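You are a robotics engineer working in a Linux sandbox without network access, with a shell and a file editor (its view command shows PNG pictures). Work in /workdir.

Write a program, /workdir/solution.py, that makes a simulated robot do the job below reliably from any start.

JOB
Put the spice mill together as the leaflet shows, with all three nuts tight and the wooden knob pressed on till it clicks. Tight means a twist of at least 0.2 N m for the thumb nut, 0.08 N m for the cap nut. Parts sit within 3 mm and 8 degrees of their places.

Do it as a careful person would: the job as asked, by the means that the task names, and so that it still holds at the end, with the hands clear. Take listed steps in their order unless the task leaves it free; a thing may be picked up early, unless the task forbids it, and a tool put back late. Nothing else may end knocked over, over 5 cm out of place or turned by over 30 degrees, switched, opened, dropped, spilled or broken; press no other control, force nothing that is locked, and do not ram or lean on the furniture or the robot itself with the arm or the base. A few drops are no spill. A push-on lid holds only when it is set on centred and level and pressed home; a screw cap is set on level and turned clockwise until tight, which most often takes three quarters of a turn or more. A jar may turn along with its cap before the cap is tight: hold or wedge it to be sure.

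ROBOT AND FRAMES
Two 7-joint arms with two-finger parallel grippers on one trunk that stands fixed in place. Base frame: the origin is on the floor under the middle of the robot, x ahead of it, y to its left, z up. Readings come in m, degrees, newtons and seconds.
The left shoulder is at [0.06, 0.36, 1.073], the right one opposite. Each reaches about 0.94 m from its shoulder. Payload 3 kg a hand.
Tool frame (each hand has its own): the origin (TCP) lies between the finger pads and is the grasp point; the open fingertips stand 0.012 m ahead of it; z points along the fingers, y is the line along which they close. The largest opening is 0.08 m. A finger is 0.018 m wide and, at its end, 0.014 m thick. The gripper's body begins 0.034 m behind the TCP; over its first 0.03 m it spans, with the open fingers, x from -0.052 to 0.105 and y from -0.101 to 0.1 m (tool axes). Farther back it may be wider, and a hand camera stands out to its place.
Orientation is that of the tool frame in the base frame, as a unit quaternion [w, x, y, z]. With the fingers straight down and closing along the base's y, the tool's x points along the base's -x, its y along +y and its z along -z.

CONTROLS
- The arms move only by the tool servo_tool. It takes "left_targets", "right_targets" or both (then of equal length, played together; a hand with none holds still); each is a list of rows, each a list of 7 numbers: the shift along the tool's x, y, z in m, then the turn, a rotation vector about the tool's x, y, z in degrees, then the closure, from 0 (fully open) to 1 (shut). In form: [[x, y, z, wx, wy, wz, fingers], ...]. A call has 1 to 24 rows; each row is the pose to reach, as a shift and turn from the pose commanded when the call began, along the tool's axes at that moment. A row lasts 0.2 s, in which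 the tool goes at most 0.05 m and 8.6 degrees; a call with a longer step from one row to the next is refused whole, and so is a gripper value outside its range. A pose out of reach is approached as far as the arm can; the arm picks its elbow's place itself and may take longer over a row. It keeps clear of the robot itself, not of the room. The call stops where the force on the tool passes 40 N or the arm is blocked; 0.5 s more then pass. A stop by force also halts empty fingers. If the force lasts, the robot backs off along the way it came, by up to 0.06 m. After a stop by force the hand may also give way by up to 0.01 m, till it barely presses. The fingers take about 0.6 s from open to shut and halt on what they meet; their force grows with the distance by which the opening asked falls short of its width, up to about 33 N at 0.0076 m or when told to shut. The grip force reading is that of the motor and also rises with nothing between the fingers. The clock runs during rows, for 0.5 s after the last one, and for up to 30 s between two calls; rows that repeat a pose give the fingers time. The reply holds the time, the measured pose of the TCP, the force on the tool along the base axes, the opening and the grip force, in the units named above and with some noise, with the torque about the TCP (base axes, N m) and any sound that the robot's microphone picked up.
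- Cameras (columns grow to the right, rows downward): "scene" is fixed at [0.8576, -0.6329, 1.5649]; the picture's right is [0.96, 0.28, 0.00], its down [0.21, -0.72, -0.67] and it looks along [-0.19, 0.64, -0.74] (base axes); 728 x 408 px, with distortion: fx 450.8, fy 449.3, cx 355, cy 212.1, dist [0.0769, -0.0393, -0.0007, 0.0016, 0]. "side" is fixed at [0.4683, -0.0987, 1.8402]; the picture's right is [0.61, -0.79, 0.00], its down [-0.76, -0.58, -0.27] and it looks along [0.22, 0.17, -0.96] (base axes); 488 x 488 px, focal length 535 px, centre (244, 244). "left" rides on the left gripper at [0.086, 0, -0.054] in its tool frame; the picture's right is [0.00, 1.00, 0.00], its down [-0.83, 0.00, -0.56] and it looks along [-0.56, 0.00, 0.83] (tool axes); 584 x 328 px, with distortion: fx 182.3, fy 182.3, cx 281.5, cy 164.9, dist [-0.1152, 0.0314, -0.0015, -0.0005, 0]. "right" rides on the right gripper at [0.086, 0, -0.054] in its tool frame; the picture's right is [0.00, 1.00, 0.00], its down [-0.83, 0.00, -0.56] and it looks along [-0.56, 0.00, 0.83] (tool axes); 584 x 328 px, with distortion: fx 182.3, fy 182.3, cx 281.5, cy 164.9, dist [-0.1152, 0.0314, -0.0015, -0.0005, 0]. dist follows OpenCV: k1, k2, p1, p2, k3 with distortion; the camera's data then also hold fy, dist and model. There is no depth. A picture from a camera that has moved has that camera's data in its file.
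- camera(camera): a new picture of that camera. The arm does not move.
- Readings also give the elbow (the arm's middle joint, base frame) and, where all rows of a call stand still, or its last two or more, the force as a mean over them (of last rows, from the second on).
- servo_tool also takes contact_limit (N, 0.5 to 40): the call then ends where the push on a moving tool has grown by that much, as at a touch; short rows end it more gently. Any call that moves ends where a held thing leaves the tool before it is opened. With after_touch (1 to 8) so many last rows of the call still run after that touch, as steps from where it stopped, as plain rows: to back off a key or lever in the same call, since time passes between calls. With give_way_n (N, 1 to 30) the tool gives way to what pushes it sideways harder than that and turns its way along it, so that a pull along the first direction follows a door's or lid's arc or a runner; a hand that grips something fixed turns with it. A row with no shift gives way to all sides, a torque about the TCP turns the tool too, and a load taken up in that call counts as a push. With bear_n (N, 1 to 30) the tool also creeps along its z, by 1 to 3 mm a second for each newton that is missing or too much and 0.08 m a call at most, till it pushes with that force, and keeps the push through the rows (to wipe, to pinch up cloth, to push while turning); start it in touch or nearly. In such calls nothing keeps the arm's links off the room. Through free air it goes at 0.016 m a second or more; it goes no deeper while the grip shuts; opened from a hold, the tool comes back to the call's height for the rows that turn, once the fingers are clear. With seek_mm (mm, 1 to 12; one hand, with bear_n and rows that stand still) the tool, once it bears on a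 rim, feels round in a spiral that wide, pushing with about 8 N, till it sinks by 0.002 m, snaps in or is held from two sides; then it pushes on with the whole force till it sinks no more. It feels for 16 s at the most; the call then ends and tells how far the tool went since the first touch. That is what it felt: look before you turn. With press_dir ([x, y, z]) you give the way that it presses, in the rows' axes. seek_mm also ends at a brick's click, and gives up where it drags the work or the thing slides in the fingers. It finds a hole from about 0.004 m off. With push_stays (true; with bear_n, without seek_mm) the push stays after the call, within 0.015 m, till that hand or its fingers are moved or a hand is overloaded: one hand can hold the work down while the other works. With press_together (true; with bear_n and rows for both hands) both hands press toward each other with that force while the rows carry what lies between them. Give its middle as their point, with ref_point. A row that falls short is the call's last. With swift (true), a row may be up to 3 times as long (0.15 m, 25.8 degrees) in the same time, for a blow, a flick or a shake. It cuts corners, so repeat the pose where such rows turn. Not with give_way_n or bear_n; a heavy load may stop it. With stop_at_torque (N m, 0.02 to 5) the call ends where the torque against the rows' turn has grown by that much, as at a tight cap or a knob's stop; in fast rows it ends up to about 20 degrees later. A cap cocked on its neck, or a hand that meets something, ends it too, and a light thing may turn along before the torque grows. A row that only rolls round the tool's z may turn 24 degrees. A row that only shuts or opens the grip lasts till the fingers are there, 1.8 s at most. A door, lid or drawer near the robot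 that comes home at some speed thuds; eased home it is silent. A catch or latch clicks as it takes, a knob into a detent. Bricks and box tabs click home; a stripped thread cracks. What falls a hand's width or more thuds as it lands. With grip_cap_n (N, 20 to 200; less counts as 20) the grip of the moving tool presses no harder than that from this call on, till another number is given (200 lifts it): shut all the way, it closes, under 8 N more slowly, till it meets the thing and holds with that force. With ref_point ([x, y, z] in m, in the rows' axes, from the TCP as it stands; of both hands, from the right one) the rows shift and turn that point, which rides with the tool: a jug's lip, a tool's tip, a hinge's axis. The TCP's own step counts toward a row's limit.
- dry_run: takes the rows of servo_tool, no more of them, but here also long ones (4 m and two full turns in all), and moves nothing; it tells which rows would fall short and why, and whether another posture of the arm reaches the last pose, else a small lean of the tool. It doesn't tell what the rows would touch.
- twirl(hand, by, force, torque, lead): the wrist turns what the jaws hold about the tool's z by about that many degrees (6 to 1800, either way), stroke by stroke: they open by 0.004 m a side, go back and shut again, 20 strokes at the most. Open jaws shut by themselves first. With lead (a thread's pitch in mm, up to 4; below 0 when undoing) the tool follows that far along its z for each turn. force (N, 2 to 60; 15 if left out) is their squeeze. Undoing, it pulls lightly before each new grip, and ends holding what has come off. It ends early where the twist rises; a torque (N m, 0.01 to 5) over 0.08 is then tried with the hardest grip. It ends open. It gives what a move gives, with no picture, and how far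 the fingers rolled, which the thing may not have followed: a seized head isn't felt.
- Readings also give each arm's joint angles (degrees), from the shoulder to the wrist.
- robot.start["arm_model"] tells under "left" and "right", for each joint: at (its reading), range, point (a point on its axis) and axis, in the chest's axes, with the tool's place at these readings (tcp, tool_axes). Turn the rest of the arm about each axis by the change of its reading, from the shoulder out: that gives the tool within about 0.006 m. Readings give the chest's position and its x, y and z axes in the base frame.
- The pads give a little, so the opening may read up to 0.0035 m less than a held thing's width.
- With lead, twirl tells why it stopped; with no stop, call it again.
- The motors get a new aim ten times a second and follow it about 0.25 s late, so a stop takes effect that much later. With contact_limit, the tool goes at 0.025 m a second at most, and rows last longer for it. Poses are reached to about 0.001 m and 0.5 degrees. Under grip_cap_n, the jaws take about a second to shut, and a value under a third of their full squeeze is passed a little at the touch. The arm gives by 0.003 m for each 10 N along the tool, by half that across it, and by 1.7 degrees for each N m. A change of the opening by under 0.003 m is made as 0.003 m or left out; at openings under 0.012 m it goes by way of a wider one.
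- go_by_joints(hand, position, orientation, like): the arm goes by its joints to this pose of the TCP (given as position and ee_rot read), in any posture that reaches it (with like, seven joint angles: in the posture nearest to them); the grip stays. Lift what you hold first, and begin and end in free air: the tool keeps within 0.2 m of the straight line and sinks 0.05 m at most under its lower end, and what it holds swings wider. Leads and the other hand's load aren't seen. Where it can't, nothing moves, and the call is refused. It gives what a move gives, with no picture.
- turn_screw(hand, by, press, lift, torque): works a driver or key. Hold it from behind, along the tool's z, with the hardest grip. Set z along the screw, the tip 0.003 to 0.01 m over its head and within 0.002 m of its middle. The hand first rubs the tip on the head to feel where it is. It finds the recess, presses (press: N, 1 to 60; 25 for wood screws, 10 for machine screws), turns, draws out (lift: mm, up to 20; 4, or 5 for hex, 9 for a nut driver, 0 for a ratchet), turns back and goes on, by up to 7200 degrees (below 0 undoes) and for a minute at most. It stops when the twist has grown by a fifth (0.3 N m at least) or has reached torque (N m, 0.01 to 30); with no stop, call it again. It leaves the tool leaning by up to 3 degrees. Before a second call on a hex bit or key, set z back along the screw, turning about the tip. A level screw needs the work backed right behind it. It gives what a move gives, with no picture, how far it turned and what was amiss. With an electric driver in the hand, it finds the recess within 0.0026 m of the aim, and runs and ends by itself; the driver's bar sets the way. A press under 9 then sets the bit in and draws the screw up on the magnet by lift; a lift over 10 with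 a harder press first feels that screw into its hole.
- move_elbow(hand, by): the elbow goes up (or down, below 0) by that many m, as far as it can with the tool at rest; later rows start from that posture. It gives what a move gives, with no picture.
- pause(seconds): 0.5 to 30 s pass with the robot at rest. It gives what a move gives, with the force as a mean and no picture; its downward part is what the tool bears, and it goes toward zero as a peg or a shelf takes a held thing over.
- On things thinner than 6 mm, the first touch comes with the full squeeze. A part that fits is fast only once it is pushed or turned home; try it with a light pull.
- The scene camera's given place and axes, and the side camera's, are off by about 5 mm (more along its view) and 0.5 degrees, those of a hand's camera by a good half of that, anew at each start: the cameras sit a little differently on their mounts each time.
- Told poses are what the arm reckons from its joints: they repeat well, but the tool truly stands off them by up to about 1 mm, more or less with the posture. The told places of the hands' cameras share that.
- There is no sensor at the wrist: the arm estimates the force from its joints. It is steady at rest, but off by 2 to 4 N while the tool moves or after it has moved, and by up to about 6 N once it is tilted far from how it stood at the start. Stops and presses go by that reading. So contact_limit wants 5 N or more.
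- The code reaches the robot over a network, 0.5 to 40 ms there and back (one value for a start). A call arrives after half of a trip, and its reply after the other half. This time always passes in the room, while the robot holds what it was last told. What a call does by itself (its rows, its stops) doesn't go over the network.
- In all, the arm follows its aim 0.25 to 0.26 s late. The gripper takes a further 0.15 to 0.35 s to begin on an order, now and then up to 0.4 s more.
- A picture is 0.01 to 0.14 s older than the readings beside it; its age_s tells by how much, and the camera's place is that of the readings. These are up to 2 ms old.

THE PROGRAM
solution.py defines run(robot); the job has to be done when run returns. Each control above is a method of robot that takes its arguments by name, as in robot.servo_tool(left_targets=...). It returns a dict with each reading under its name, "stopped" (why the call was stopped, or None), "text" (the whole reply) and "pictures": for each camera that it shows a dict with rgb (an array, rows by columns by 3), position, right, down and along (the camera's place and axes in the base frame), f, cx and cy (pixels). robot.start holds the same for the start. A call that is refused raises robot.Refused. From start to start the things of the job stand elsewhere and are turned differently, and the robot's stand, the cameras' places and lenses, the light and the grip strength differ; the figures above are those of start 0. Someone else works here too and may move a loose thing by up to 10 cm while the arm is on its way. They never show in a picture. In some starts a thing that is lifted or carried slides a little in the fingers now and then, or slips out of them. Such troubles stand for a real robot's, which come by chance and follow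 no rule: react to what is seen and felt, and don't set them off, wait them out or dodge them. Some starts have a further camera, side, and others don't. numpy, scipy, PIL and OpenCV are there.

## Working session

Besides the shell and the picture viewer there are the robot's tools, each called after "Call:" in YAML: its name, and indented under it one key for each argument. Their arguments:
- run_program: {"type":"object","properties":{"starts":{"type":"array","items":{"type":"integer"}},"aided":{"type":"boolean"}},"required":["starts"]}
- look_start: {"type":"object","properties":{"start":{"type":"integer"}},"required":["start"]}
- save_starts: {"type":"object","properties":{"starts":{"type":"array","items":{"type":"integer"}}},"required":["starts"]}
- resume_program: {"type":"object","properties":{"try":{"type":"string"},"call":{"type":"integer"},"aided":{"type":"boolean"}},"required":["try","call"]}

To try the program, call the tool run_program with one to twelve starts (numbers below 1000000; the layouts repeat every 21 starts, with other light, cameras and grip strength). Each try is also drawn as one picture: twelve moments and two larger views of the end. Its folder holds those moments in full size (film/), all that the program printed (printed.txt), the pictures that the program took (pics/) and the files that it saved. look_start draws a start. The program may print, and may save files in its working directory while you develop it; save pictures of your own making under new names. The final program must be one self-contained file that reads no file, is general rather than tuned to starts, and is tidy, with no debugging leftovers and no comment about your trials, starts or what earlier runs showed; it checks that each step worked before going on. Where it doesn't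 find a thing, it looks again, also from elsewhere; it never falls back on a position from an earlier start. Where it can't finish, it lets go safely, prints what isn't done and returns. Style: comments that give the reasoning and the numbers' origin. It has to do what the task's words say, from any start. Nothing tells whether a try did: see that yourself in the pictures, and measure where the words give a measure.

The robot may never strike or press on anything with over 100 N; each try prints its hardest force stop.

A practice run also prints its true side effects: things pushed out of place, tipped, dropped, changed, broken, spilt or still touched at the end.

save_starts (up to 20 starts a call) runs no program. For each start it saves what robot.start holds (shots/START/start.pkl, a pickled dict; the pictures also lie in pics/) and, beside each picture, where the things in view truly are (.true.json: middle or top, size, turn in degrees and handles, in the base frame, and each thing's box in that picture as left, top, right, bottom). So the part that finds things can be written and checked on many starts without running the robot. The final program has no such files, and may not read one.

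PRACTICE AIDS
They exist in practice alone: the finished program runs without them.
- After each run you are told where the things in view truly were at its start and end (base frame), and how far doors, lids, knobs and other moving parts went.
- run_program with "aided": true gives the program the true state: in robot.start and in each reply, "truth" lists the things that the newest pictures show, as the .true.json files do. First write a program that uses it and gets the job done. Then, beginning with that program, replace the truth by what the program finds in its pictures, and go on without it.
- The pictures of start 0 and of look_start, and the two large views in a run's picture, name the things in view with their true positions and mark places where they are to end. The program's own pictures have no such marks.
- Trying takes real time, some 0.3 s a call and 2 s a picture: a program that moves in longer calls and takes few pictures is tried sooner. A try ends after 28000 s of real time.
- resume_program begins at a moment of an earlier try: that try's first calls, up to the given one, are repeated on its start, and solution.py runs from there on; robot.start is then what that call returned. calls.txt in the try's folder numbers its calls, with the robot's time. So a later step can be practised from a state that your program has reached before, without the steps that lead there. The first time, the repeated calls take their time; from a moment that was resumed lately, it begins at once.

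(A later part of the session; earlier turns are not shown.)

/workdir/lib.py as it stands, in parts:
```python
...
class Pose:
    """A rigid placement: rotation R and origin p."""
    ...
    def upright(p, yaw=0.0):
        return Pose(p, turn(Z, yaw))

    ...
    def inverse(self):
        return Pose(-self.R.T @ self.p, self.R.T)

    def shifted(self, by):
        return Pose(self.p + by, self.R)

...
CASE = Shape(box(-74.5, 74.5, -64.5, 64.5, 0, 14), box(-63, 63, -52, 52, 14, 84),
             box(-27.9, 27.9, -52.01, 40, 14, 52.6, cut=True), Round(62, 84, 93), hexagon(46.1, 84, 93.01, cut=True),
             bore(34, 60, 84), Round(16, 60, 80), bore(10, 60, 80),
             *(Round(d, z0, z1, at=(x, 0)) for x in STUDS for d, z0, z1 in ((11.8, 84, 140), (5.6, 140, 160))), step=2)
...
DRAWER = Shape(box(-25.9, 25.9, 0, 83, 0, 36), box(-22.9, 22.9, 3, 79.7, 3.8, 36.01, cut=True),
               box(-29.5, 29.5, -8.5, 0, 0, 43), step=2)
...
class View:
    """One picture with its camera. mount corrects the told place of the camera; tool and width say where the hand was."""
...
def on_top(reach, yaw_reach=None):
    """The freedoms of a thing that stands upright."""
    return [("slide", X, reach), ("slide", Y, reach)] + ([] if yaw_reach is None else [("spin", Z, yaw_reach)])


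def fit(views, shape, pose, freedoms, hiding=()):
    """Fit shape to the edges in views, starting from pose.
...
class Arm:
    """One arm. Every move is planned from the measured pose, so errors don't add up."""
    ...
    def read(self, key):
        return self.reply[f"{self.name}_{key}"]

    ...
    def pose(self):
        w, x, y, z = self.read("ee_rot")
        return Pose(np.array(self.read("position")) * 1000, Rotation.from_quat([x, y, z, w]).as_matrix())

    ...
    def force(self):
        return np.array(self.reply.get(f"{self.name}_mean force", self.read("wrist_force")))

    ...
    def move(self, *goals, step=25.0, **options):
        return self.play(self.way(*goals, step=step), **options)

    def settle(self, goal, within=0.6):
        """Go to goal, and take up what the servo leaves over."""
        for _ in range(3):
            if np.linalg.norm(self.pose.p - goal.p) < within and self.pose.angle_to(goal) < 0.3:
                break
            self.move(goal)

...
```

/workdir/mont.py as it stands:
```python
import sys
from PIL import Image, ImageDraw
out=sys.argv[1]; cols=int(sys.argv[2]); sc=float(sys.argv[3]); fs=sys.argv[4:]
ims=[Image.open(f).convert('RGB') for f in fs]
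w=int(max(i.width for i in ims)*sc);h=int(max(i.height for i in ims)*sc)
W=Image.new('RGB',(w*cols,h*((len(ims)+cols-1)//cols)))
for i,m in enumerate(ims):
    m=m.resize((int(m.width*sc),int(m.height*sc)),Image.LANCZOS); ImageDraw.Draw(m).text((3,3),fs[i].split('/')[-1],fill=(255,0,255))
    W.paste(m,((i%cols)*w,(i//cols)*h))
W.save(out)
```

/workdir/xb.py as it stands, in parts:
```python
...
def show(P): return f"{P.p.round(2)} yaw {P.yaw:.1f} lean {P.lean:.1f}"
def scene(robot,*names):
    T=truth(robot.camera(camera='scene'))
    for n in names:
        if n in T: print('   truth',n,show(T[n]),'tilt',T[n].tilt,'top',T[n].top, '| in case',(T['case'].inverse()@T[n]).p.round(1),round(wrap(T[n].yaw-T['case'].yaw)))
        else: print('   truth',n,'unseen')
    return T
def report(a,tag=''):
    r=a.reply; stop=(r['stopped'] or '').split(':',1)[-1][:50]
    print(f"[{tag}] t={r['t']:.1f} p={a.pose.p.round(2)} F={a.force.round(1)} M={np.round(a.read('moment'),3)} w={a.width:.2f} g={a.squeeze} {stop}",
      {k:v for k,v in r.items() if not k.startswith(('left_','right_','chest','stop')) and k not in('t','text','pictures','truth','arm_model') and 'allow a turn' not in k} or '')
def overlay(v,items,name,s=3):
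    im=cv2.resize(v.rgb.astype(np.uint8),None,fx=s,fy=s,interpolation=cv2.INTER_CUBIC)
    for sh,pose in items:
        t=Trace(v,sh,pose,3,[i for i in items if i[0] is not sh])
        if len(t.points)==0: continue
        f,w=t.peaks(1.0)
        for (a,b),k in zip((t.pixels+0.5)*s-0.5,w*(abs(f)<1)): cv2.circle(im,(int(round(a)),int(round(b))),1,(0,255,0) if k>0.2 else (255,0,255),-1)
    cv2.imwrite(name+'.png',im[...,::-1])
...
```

```bash
cd /workdir; cut -c1-170 runs/017_start0/printed.txt | grep -v '^   truth\|^  cal\|^  linear' 
```

```text
  mount [-0.08  0.11 -2.64] [-0.16 -0.12 -0.17] [766.38  86.87 739.84] yaw -101.9 lean 0.0 0.9030236601829529
  mount [1.23 0.77 6.52] [-0.08 -0.21  0.19] [764.72  86.71 738.91] yaw -102.3 lean 0.0 0.9135034680366516
drawer  left  cost 2.3 tilt 45 pick 0 gap 23.3 st 429 | place -12 gap 3.8 st 520
drawer seen [627.47 229.82 739.7 ] yaw -90.0 lean 0.0 moved [-0.5 -0.2  0. ] 0.75
[at] t=54.2 p=[622.5 230.1 769.9] F=[-0.2 -0.6 -0.2] M=[ 0.05  0.33 -0.4 ] w=75.10 g=0.0  
   off [-0.47  0.28  0.2 ]
[shut] t=56.0 p=[623.  230.  769.8] F=[ 0.2 -0.4 -0.1] M=[ 0.06  0.34 -0.42] w=59.60 g=33.0  
drawer held moved [-2.23  0.43 -0.01] lean 0.1 0.3 yaw -0.5 q 0.37
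[travel failed] t=58.6 p=[623.  230.1 810.5] F=[-0.5 -1.  -0.6] M=[ 0.15  0.33 -0.37] w=9.20 g=0.1  the held thing left the tool; the commanded pose  
drawer  left  cost 2.2 tilt 45 pick -1 gap 23.3 st 429 | place -12 gap 3.8 st 520
drawer seen [626.89 230.48 739.7 ] yaw -90.7 lean 0.0 moved [-1.1 -0.   0. ] 0.71
[at] t=71.0 p=[622.6 230.2 769.2] F=[ 1.4 -0.9  0.6] M=[ 0.04  0.35 -0.36] w=75.40 g=0.0  
   off [ 0.21 -0.34 -0.5 ]
[shut] t=72.6 p=[622.6 230.1 769.1] F=[ 1.4 -0.9  0.6] M=[ 0.05  0.33 -0.35] w=59.60 g=33.3  
drawer held moved [ 1.27 -0.41 -0.01] lean 0.1 0.3 yaw 0.1 q 0.65
drawer hover moved [-0.46 -0.13 -0.03] lean 0.0 0.3 yaw 0.2 q 0.72
[in] t=84.7 p=[627.5 117.4 784. ] F=[-0.7 -0.5  0.3] M=[ 0.03  0.16 -0.32] w=59.60 g=33.3  the force on the tool changed by as much as was a 
[push] t=90.8 p=[611.3 120.8 786.3] F=[-0.2  0.   0.4] M=[ 0.02  0.16 -0.35] w=35.60 g=0.1  the force on the tool changed by as much as was a 
-81.80946841888057
[push] t=91.9 p=[611.3 120.8 786.3] F=[ 0.2 -0.  -0. ] M=[ 0.01  0.16 -0.36] w=35.60 g=0.0  
shaft   left  cost 0.8 tilt 35 pick -10 gap 14.6 st 549 | place -32 gap 15.2 st 569
shaft seen [778.46 236.9  746.7 ] yaw -87.0 lean 0.0 moved [-0.5  0.9  0. ] 0.84
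[at] t=105.0 p=[778.2 236.2 846.7] F=[ 1.3 -0.8 -0.6] M=[ 0.12  0.41 -0.32] w=25.70 g=0.0  
   off [-0.26 -0.7   0.  ]
[shut] t=106.1 p=[778.2 236.2 846.9] F=[ 1.1 -1.6 -1.4] M=[ 0.16  0.34 -0.2 ] w=8.80 g=32.8  
shaft hover moved [ 0.28 -1.05 -0.  ] lean 0.3 0.4 yaw 7.1 q 0.83
case [765.77  86.23 738.4 ] yaw -102.5 lean 0.0 [ 1.05 -0.48 -0.51] 0.26
  lean in hand 0.3765452011670844
[down] t=117.0 p=[765.5  88.  923.9] F=[ 1.  -0.2  0.4] M=[ 0.15  0.28 -0.09] w=9.20 g=33.1  
   left over [ 0.55  1.18 24.8 ]
[down] t=119.3 p=[765.5  87.9 923.9] F=[ 1.5 -0.7  0.1] M=[ 0.2   0.26 -0.08] w=9.20 g=32.8  
   left over [ 0.55  1.08 24.8 ]
[down] t=121.5 p=[765.4  87.9 923.9] F=[ 1.7 -0.9  0.5] M=[ 0.22  0.29 -0.08] w=9.20 g=32.8  
   left over [ 0.45  1.08 24.8 ]
[down] t=123.7 p=[765.3  87.9 923.9] F=[ 1.8 -0.9  0.5] M=[ 0.23  0.3  -0.08] w=9.20 g=33.3  
   left over [ 0.35  1.08 24.8 ]
[seek] t=141.0 p=[764.9  85.  923.5] F=[ 1.4 -0.7  7.1] M=[ 0.32  0.11 -0.15] w=9.20 g=32.7  {'the left tool went since the first touch': [-0.0004, -0.003, -0.0004]}
   left over [-0.05 -1.82 24.4 ]
[down] t=143.2 p=[764.   84.6 923.6] F=[ 2.2 -0.4  1.1] M=[ 0.19  0.25 -0.2 ] w=9.20 g=32.8  
   left over [-0.95 -2.22 24.5 ]
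[down] t=145.5 p=[764.3  84.4 923.6] F=[ 1.3  0.1 -0.5] M=[ 0.04  0.16 -0.23] w=9.20 g=33.4  
   left over [-0.65 -2.42 24.5 ]
[down] t=147.7 p=[764.   84.4 923.6] F=[ 1.5 -0.9 -0.1] M=[ 0.05  0.14 -0.21] w=9.20 g=33.4  
   left over [-0.95 -2.42 24.5 ]
[down] t=150.0 p=[763.9  84.5 923.6] F=[ 1.8 -0.9 -0.4] M=[ 0.09  0.16 -0.21] w=9.20 g=32.7  
   left over [-1.05 -2.32 24.5 ]
[left] t=154.7 p=[763.7  84.6 983.8] F=[ 2.4 -1.7 -1.2] M=[ 0.15  0.23 -0.49] w=14.00 g=0.1  
cone    left  cost 4.5 tilt 42 pick -25 gap 10.4 st 472 | place -12 gap 2.2 st 562
cone seen [687.2  297.57 739.7 ] yaw -59.0 lean 0.0 moved [-0.8  0.6  0. ] 0.86
[at] t=165.7 p=[682.2 300.5 765.6] F=[ 0.4 -0.7  0.2] M=[ 0.04  0.26 -0.23] w=40.10 g=0.0  
   off [ 0.25  0.02 -0.6 ]
[shut] t=166.8 p=[682.2 300.6 765.5] F=[ 0.1 -0.8  0. ] M=[ 0.07  0.19 -0.18] w=23.20 g=32.6  
cone hover moved [ 0.03  0.25 -0.19] lean 0.3 1.8 yaw 4.6 q 0.64
case [765.7   86.48 739.49] yaw -102.8 lean 0.0 [ 0.98 -0.23  0.58] 0.26
  lean in hand 1.7774096128409735
[down] t=187.3 p=[759.1  88.1 873.5] F=[-0.  -1.6  1.6] M=[ 0.08  0.34 -0.25] w=23.00 g=33.3  
   left over [-0.29 -0.32 24.71]
[down] t=189.6 p=[759.2  88.2 873.5] F=[ 0.6 -0.4  0.6] M=[ 0.03  0.3  -0.3 ] w=23.00 g=32.8  
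   left over [-0.19 -0.22 24.71]
[down] t=191.9 p=[759.2  88.2 873.5] F=[ 1.2 -1.6 -0.2] M=[ 0.08  0.36 -0.34] w=23.00 g=33.2  
   left over [-0.19 -0.22 24.71]
[down] t=194.0 p=[759.3  88.2 873.5] F=[ 1.  -0.8 -0.6] M=[ 0.03  0.28 -0.36] w=23.00 g=33.2  
   left over [-0.09 -0.22 24.71]
[seek] t=211.2 p=[756.7  88.3 874.4] F=[ 0.6 -0.8  7.5] M=[ 0.03  0.14 -0.36] w=22.30 g=33.3  {'the left tool went since the first touch': [-0.0026, 0.0002, 0.0007]}
   left over [-2.69 -0.12 25.61]
[down] t=213.4 p=[756.2  89.9 874.7] F=[ 1.  -2.1  2.1] M=[ 0.07  0.19 -0.35] w=22.30 g=33.3  
   left over [-3.19  1.48 25.91]
[down] t=215.6 p=[756.   90.  874.6] F=[ 1.  -0.8  1.2] M=[ 0.    0.27 -0.42] w=22.30 g=33.5  
   left over [-3.39  1.58 25.81]
[down] t=217.9 p=[755.8  90.2 874.7] F=[ 0.6 -2.   1.4] M=[ 0.12  0.3  -0.33] w=22.30 g=33.0  
   left over [-3.59  1.78 25.91]
[down] t=220.2 p=[756.8  90.1 874.6] F=[ 1.  -0.8  0.1] M=[-0.04  0.29 -0.48] w=22.30 g=33.0  
   left over [-2.59  1.68 25.81]
[left] t=225.3 p=[756.2  90.4 934.6] F=[ 1.4 -0.2 -0.2] M=[-0.01  0.28 -0.46] w=29.30 g=0.0  
ring    left  cost 4.4 tilt 42 pick -8 gap 22.9 st 469 | place -12 gap 2.1 st 562
ring seen [688.05 372.55 739.7 ] yaw -97.8 lean 0.0 moved [0.1 0.5 0. ] 0.81
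[at] t=236.6 p=[682.3 373.9 764.5] F=[ 0.7 -0.7  0.1] M=[ 0.01  0.23 -0.35] w=60.30 g=0.0  
   off [ 0.19  0.54 -1.2 ]
[shut] t=238.3 p=[682.6 373.9 766.1] F=[-0.7 -0.2  2.2] M=[-0.08  0.25 -0.44] w=44.60 g=33.6  
ring hover moved [0.47 0.4  0.17] lean 0.2 1.9 yaw 0.2 q 0.82
case [764.91  86.39 738.56] yaw -102.8 lean 0.0 [ 0.19 -0.32 -0.35] 0.27
  lean in hand 1.8746734684984134
[down] t=253.4 p=[759.7  87.3 859.7] F=[ 0.7 -1.3  0.6] M=[-0.01  0.28 -0.27] w=44.60 g=32.9  
   left over [-0.2  -0.36 10.74]
[down] t=255.7 p=[759.8  87.5 859.3] F=[-0.9 -0.2  0.3] M=[ 0.    0.15 -0.27] w=44.60 g=32.4  
   left over [-0.1  -0.16 10.34]
[down] t=258.0 p=[759.9  87.4 859.3] F=[-0.8 -0.4  0.4] M=[ 0.    0.14 -0.27] w=44.60 g=33.5  
   left over [ 0.   -0.26 10.34]
[down] t=260.4 p=[759.9  87.3 859.4] F=[ 0.6 -0.7  0.4] M=[-0.01  0.25 -0.23] w=44.60 g=32.9  
   left over [ 0.   -0.36 10.44]
[seek] t=277.5 p=[762.8  87.2 857.3] F=[ 0.1 -0.6  6.8] M=[-0.04  0.32 -0.37] w=44.60 g=32.8  {'the left tool went since the first touch': [0.003, -0.0002, -0.002]}
   left over [ 2.9  -0.46  8.34]
[down] t=280.0 p=[763.2  86.8 855.1] F=[ 1.2 -0.1 -1.2] M=[-0.07  0.38 -0.37] w=44.60 g=33.1  
   left over [ 3.3  -0.86  6.14]
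[down] t=282.4 p=[761.7  87.3 854. ] F=[ 0.2 -1.   0.3] M=[ 0.06  0.21 -0.29] w=44.60 g=32.9  
   left over [ 1.8  -0.36  5.04]
[down] t=284.8 p=[761.6  87.5 853.8] F=[0.7 0.  0.4] M=[ 0.07  0.28 -0.33] w=44.60 g=33.2  
   left over [ 1.7  -0.16  4.84]
[down] t=287.2 p=[762.2  87.5 854. ] F=[ 0.4 -0.2 -0.4] M=[-0.08  0.26 -0.39] w=44.60 g=33.2  
   left over [ 2.3  -0.16  5.04]
[left] t=292.0 p=[762.9  87.1 914.9] F=[ 0.8 -0.7  0. ] M=[ 0.04  0.29 -0.47] w=49.70 g=0.0  
hopper  left  cost 3.2 tilt 43 pick 14 gap 17.6 st 676 | place 18 gap 4.8 st 539
hopper seen [917.69 338.94 739.7 ] yaw -116.0 lean 0.0 moved [-0.3 -0.1  0. ] 0.88
[at] t=304.6 p=[908.9 376.8 778.5] F=[ 1.  -1.1  1.2] M=[ 0.22  0.28 -0.38] w=18.70 g=0.1  
   off [ 0.53  0.51 -0.1 ]
[shut] t=305.9 p=[908.9 376.5 778.9] F=[ 0.8 -1.5  1.4] M=[ 0.25  0.21 -0.33] w=4.70 g=32.8  
hopper hover moved [ 1.16  0.84 -0.22] lean 0.1 1.4 yaw -0.6 q 0.61
case [764.34  87.34 740.21] yaw -102.7 lean 0.0 [-0.38  0.63  1.3 ] 0.48
  lean in hand 1.4383188141856726
[down] t=326.2 p=[750.2 122.8 883.6] F=[ 0.8 -0.2  1.4] M=[-0.07  0.25 -0.32] w=4.70 g=32.9  
   left over [-0.73 -0.26  7.01]
[down] t=328.5 p=[750.6 123.1 883.4] F=[ 0.6 -0.6  1.3] M=[-0.12  0.12 -0.32] w=4.70 g=33.3  
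   left over [-0.33  0.04  6.81]
[down] t=331.1 p=[750.4 123.3 881.7] F=[ 0.1 -0.8  2.8] M=[-0.09  0.15 -0.36] w=4.70 g=33.6  
   left over [-0.53  0.24  5.11]
[down] t=333.4 p=[750.4 123.2 882.1] F=[-0.5 -1.8  2.4] M=[ 0.    0.06 -0.34] w=4.70 g=33.5  
   left over [-0.53  0.14  5.51]
[seek] t=350.3 p=[748.3 126.9 875.7] F=[-0.7 -0.   6.8] M=[-0.1  -0.01 -0.3 ] w=4.90 g=32.7  {'the left tool went since the first touch': [-0.0024, 0.0035, -0.0061]}
   left over [-2.63  3.84 -0.89]
[down] t=352.4 p=[749.2 127.3 876.5] F=[-0.1 -1.9  0.9] M=[-0.06  0.23 -0.2 ] w=4.90 g=32.9  
   left over [-1.73  4.24 -0.09]
[left] t=357.2 p=[749.7 127.6 936.3] F=[ 0.2 -0.9 -0.1] M=[ 0.01  0.27 -0.35] w=7.60 g=0.1  
bridge  right cost 7.5 tilt 25 pick -283 gap 20.5 st 695 | place 78 gap 2.2 st 673
bridge seen [ 837.36 -103.33  739.7 ] yaw -102.7 lean 0.0 moved [-1.6 -2.3  0. ] 0.94
[at] t=382.6 p=[ 833.1 -130.2  764.5] F=[ 0.6 -1.9  3.4] M=[0.3  0.17 0.26] w=42.10 g=0.5  the force on the tool passed its limit at 41 N (t 
   off [1.88 0.45 8.1 ]
[shut] t=384.2 p=[ 833.2 -129.7  764.7] F=[ 1.5 -0.3  2.6] M=[0.22 0.09 0.21] w=0.00 g=25.5  
[travel failed] t=400.9 p=[ 767.6   43.8 1000.7] F=[ 0.9 -0.4 -2.4] M=[ 0.42 -0.04  0.1 ] w=0.00 g=24.9  {'right hand out of reach, approached as far as the arm can': 'ro
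bridge hover moved [ 0.81  1.97 -1.05] lean 1.1 3.2 yaw -1.7 q 0.18
case [763.8   87.45 737.67] yaw -102.3 lean 0.0 [-0.92  0.74 -1.24] 0.22
  lean in hand 3.1514162798402228
[down] t=423.5 p=[760.2  58.3 899.7] F=[ 2.  -0.6  0.5] M=[0.35 0.1  0.25] w=0.00 g=25.3  
   left over [-0.65  0.38 -2.9 ]
[left] t=428.4 p=[760.4  58.  960.4] F=[ 1.5 -0.4 -1.6] M=[ 0.31  0.1  -0.06] w=31.00 g=0.0  
bush    right cost 4.8 tilt 35 pick 18 gap 9.3 st 508 | place -12 gap 2.1 st 673
[travel failed] t=443.4 p=[665.6 -89.2 904.6] F=[ 1.6 -0.5 -0.2] M=[ 0.26 -0.01  0.  ] w=40.00 g=0.1  {'right hand out of reach, approached as far as the arm can': 'row 9
bush seen [667.1 -89.8 739.7] yaw -62.0 lean 0.0 moved [1.1 1.2 0. ] 0.95
[at] t=448.0 p=[667.5 -84.4 850.1] F=[ 0.9  0.3 -0.9] M=[ 0.12  0.05 -0.3 ] w=40.00 g=0.1  {'right hand out of reach, approached as far as the arm can': 'row 1 (row 1: jo
   off [ 0.4  5.4 83.9]
[shut] t=449.3 p=[667.8 -84.9 850.2] F=[ 0.7  0.1 -1.2] M=[ 0.2   0.08 -0.33] w=0.00 g=25.6  
bush hover moved [-2.58  1.66  0.13] lean 0.3 2.6 yaw -0.1 q 0.46
case [759.86  87.33 740.14] yaw -102.6 lean 0.0 [-4.86  0.62  1.23] 0.36
  lean in hand 2.640745565699115
[down] t=465.6 p=[761.   90.3 988.4] F=[ 0.7  0.7 -0.9] M=[ 0.06  0.02 -0.03] w=0.00 g=26.0  
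   left over [ 0.24 -0.44 -2.22]
[left] t=470.4 p=[ 760.5   89.9 1049.3] F=[-0.4  0.  -2.2] M=[ 0.04 -0.08  0.08] w=29.00 g=0.0  
nut     right cost 3.3 tilt 35 pick 7 gap 19.6 st 528 | place 8 gap 3.0 st 618
[travel failed] t=476.7 p=[ 716.3 -174.3  864.5] F=[ 1.4  0.4 -0.7] M=[ 0.19  0.04 -0.07] w=43.00 g=0.1  {'right hand out of reach, approached as far as the arm can': 'ro
nut seen [ 716.35 -175.41  739.7 ] yaw -83.0 lean 0.0 moved [1.4 0.6 0. ] 0.9
[at] t=481.2 p=[ 719.5 -170.3  811.2] F=[-0.3 -0.8  0.9] M=[0.33 0.07 0.23] w=43.00 g=0.0  {'right hand out of reach, approached as far as the arm can': 'row 1 (row 1: jo
   off [ 3.15  5.11 53.5 ]
[shut] t=483.1 p=[ 719.4 -170.4  811.2] F=[-0.3 -0.8  1. ] M=[0.31 0.07 0.24] w=0.00 g=25.9  
nut hover moved [-3.98 -1.06  0.18] lean 0.3 1.2 yaw -0.1 q 0.22
case [761.19  86.77 741.04] yaw -102.6 lean 0.0 [-3.52  0.05  2.13] 0.43
  lean in hand 1.1578668264702703
G [755.56684724  43.8600829  962.50638381] 5.88232922485291
[down] t=495.6 p=[755.5  43.4 960.2] F=[-0.6  1.6  0.1] M=[0.21 0.1  0.13] w=0.00 g=25.9  
   left over [-0.07 -0.46 -2.31]
```

```bash
cd /workdir; grep -n 'truth drawer' runs/017_start0/printed.txt; ls runs/017_start0/film; python3 mont.py tmp/m.png 2 0.5 runs/017_start0/o_drawer_hover.png runs/017_start0/o_bridge.png runs/017_start0/o_drawer.png runs/017_start0/o_drawer_held.png
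```

```text
20:   truth drawer [628.   230.49 740.  ] yaw -91.0 lean 0.0 tilt 0 top 783.0 | in case [-111.9 -163.8    0. ] 11
28:   truth drawer [627.61 115.82 755.  ] yaw -102.0 lean 0.0 tilt 0 top 798.0 | in case [   0.4 -140.4   15. ] 0
30:   truth drawer [632.61 116.82 755.  ] yaw -102.0 lean 0.0 tilt 0 top 798.0 | in case [  -1.6 -135.7   15. ] 0
31:   truth drawer [629.72 117.3  737.  ] yaw -103.0 lean 0.0 tilt 10 top 799.0 | in case [  -1.5 -138.6   -3. ] -1
35:   truth drawer [674.72 107.3  736.  ] yaw -103.0 lean 0.0 tilt 11 top 800.0 | in case [   0.3 -131.6   -4. ] 0
00_0s.png
01_49s.png
02_87s.png
03_118s.png
04_173s.png
05_222s.png
06_292s.png
07_354s.png
08_422s.png
09_428s.png
10_470s.png
11_496s.png
```

View /workdir/tmp/m.png

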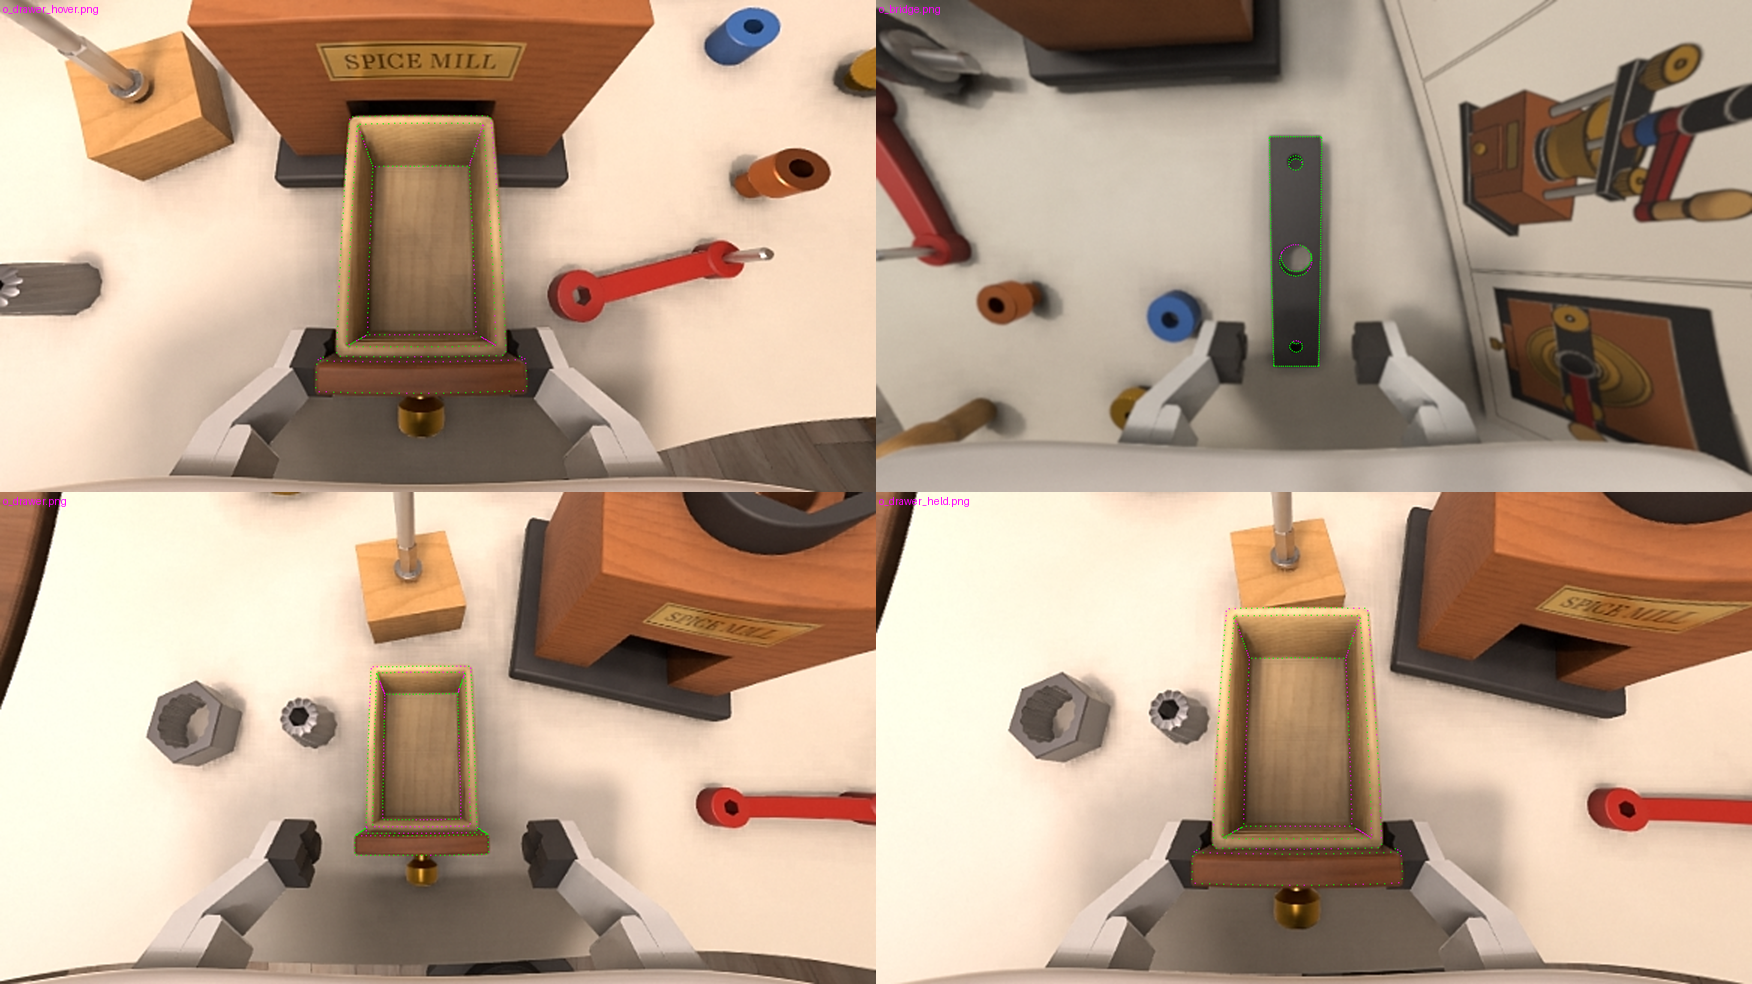

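View /workdir/runs/017_start0/film.png

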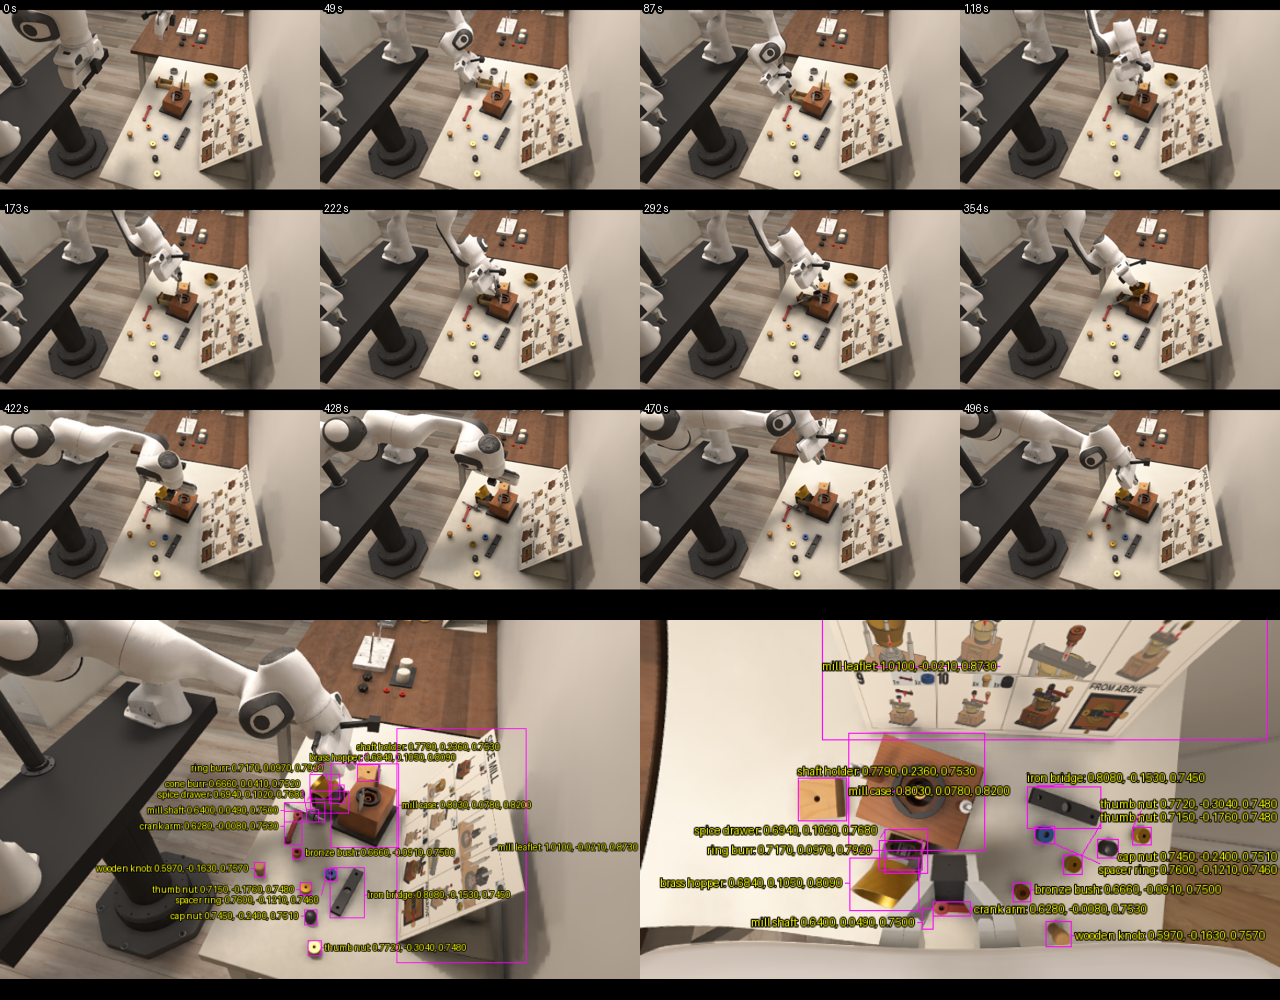

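```bash
cd /workdir; cat >> xb.py <<'E'
def loadv(name):
    d=pickle.load(open(name if name.endswith('.pkl') else name+'.pkl','rb')); v=View.__new__(View)
    for k,x in d.items(): setattr(v,k,Pose(x['p'],x['R']) if isinstance(x,dict) else x)
    v.rgb=v.rgb.astype(np.float32); v.smooth=cv2.GaussianBlur(v.rgb,(0,0),0.6); return v
E
cat > t1.py <<'E'
exec(open('lib.py').read()+open('xb.py').read()+open('xc.py').read())
v=loadv('runs/017_start0/v_drawer_hover')
case=Pose.upright([764.72,86.71,739.9],-102.3)
d=case@Pose([0,-140.4,15])
d,q=fit([v],DRAWER,d,on_top(2,1)); print(show(case.inverse()@d),q)
c,q=fit([v],CASE,case,on_top(2,1),[(DRAWER,d)]); print(show(c),q,show(c.inverse()@d))
overlay(v,[(DRAWER,d),(CASE,c)],'tmp/o',8)
im=cv2.imread('tmp/o.png'); raw=cv2.resize(v.rgb.astype(np.uint8)[...,::-1],None,fx=8,fy=8,interpolation=cv2.INTER_CUBIC)
cv2.imwrite('tmp/m.png',np.vstack([im[400:1100,1400:3100],raw[400:1100,1400:3100]]))
E
python3 t1.py; grep -n camera runs/017_start0/calls.txt | sed -n 10,22p; sed -n 44,56p runs/017_start0/calls.txt
```

```text
[   0.54 -140.7    15.  ] yaw 0.1 lean 0.0 0.6754159927368164
[765.24  86.06 739.9 ] yaw -102.4 lean 0.0 0.6585792899131775 [   0.32 -141.35   15.  ] yaw 0.2 lean 0.0
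31:31 57.9 s camera
34:34 60.7 s camera
37:37 66.0 s camera
46:46 74.5 s camera
51:51 81.2 s camera
52:52 81.4 s camera
57:57 84.7 s camera
61:61 87.2 s camera
62:62 87.2 s camera
68:68 93.1 s camera
69:69 93.1 s camera
72:72 99.9 s camera
82:82 112.2 s camera
44 73.5 s servo_tool
45 74.5 s servo_tool
46 74.5 s camera
47 79.1 s servo_tool
48 79.8 s servo_tool
49 80.5 s servo_tool
50 81.2 s servo_tool
51 81.2 s camera
52 81.4 s camera
53 82.1 s servo_tool
54 82.8 s servo_tool
55 83.5 s servo_tool
56 84.7 s servo_tool
```

View /workdir/tmp/m.png

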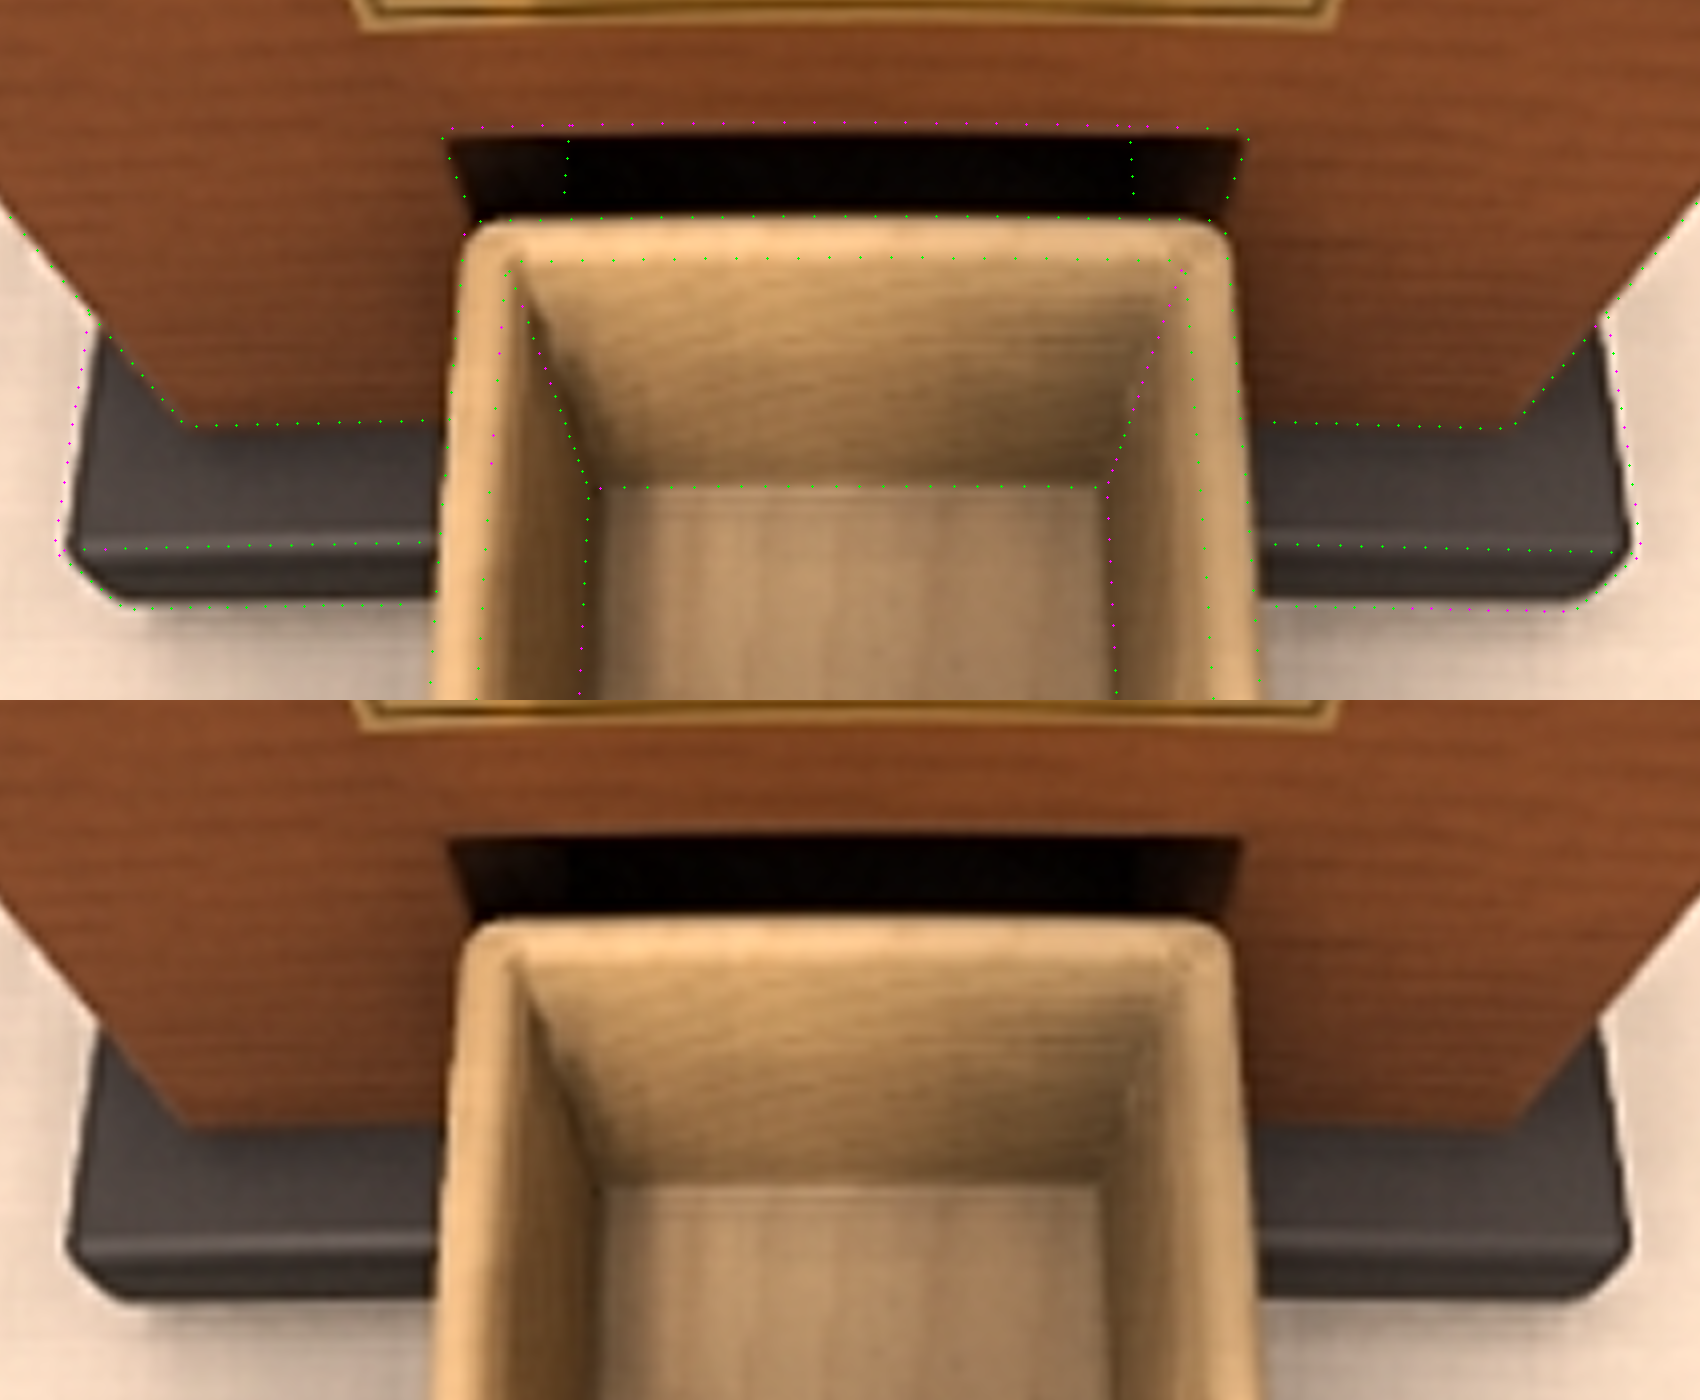

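```bash
cd /workdir; cat > x10.py <<'E'
def run(robot):
    L,R=Arm(robot,'left'),Arm(robot,'right'); case=Pose.upright([764.72,86.71,739.9],-102.3); into=case.R[:,1]; side=case.R[:,0]
    P=L.pose; report(L,'start')
    for dz,dx in((0,0),(-1,0),(1,0),(2,0),(-0.5,1),(-0.5,-1),(-0.5,2),(-0.5,-2),(-0.5,3),(-0.5,-3),(-0.5,0)):
        Q=P.shifted(Z*dz+side*dx); L.settle(Q,0.4); ok=L.move(Q.shifted(into*12),step=2,contact_limit=6)
        print(dz,dx,ok,(case.R.T@(L.pose.p-P.p)).round(1),L.force.round(1))
        L.move(Q)
    if not ok: return
    L.move(Q.shifted(into*20),step=2,contact_limit=6); Q=L.pose; scene(robot,'drawer')
    for d in(side,-side,Z,-Z):
        L.move(Q.shifted(d*6),step=0.7,contact_limit=5); print(d.round(),(case.R.T@(L.pose.p-Q.p)).round(1),L.force.round(1)); scene(robot,'drawer'); L.move(Q)
E
cat lib.py xb.py xc.py x10.py > solution.py
```

```text
(no output)
```

Call:
resume_program:
  try: "runs/017_start0"
  call: 55
  aided: true

```text
start 0: the program ran to its end; ended at 127 s after 48 calls; force stops 0; side effects: mill till is still touched; picture: runs/018_start0/film.png
truly, at the start (base frame, m): mill case middle [0.765, 0.087, 0.82], turned -102.0 degrees; spice drawer middle [0.656, 0.23, 0.761], turned -90.0 degrees; mill shaft middle [0.779, 0.236, 0.813], turned -80.0 degrees; cone burr middle [0.688, 0.297, 0.752], turned -55.0 degrees; ring burr middle [0.688, 0.372, 0.75], turned -98.0 degrees; brass hopper middle [0.918, 0.339, 0.761], turned -116.0 degrees; iron bridge middle [0.839, -0.101, 0.745], turned -103.0 degrees; bronze bush middle [0.666, -0.091, 0.75], turned -62.0 degrees; spacer ring middle [0.76, -0.121, 0.746], turned -114.0 degrees; crank arm middle [0.63, -0.004, 0.753], turned -90.0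 degrees; thumb nut middle [0.715, -0.176, 0.748], turned -83.0 degrees; thumb nut middle [0.772, -0.304, 0.748], turned -67.0 degrees; cap nut middle [0.745, -0.24, 0.751], turned -75.0 degrees; wooden knob middle [0.597, -0.163, 0.757], turned -93.0 degrees; shaft holder middle [0.779, 0.236, 0.753], turned -80.0 degrees
truly, at the end (base frame, m): mill case middle [0.765, 0.087, 0.82], turned -102.0 degrees; spice drawer middle [0.66, 0.11, 0.768], turned -102.0 degrees; mill shaft middle [0.779, 0.236, 0.813], turned -80.0 degrees; cone burr middle [0.688, 0.297, 0.752], turned -55.0 degrees; ring burr middle [0.688, 0.372, 0.75], turned -98.0 degrees; brass hopper middle [0.918, 0.339, 0.761], turned -116.0 degrees; iron bridge middle [0.839, -0.101, 0.745], turned -103.0 degrees; bronze bush middle [0.666, -0.091, 0.75], turned -62.0 degrees; spacer ring middle [0.76, -0.121, 0.746], turned -114.0 degrees; crank arm middle [0.63, -0.004, 0.753], turned -90.0 degrees; thumb nut middle [0.715, -0.176, 0.748], turned -83.0 degrees; thumb nut middle [0.772, -0.304, 0.748], turned -67.0 degrees; cap nut middle [0.745, -0.24, 0.751], turned -75.0 degrees; wooden knob middle [0.597, -0.163, 0.757], turned -93.0 degrees; shaft holder middle [0.779, 0.236, 0.753], turned -80.0 degrees; mill leaflet middle [1.01, -0.021, 0.873], turned -84.0 degrees
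[start] t=83.5 p=[623.9 117.5 784.1] F=[ 0.4 -0.8 -0.7] M=[ 0.08  0.06 -0.45] w=59.60 g=33.2  
0 0 False [-0.5  3.  -0.1] [-0.8 -0.3 -0.6]
-1 0 True [-0.3 11.2 -1.4] [ 0.2 -0.5  0.2]
1 0 False [0.4 3.4 0.4] [ 0.2 -1.3  0. ]
2 0 False [-0.1  3.3  1.9] [0.  0.3 0.9]
-0.5 1 True [ 0.7 11.9 -0.9] [-0.8 -0.4  0.5]
-0.5 -1 False [-1.   4.5  0. ] [-1.2 -1.6  3.1]
-0.5 2 False [1.3 0.5 0.2] [ 0.3 -0.2  0.6]
-0.5 -2 False [-1.3  4.9  0. ] [-0.9  0.3  1.7]
-0.5 3 False [1.4 4.2 0.1] [ 0.3 -0.1  0.6]
-0.5 -3 False [-1.7  4.8  0.2] [-0.7 -0.7  1. ]
-0.5 0 False [0.  4.  0.1] [-0.5  0.1  4. ]
```

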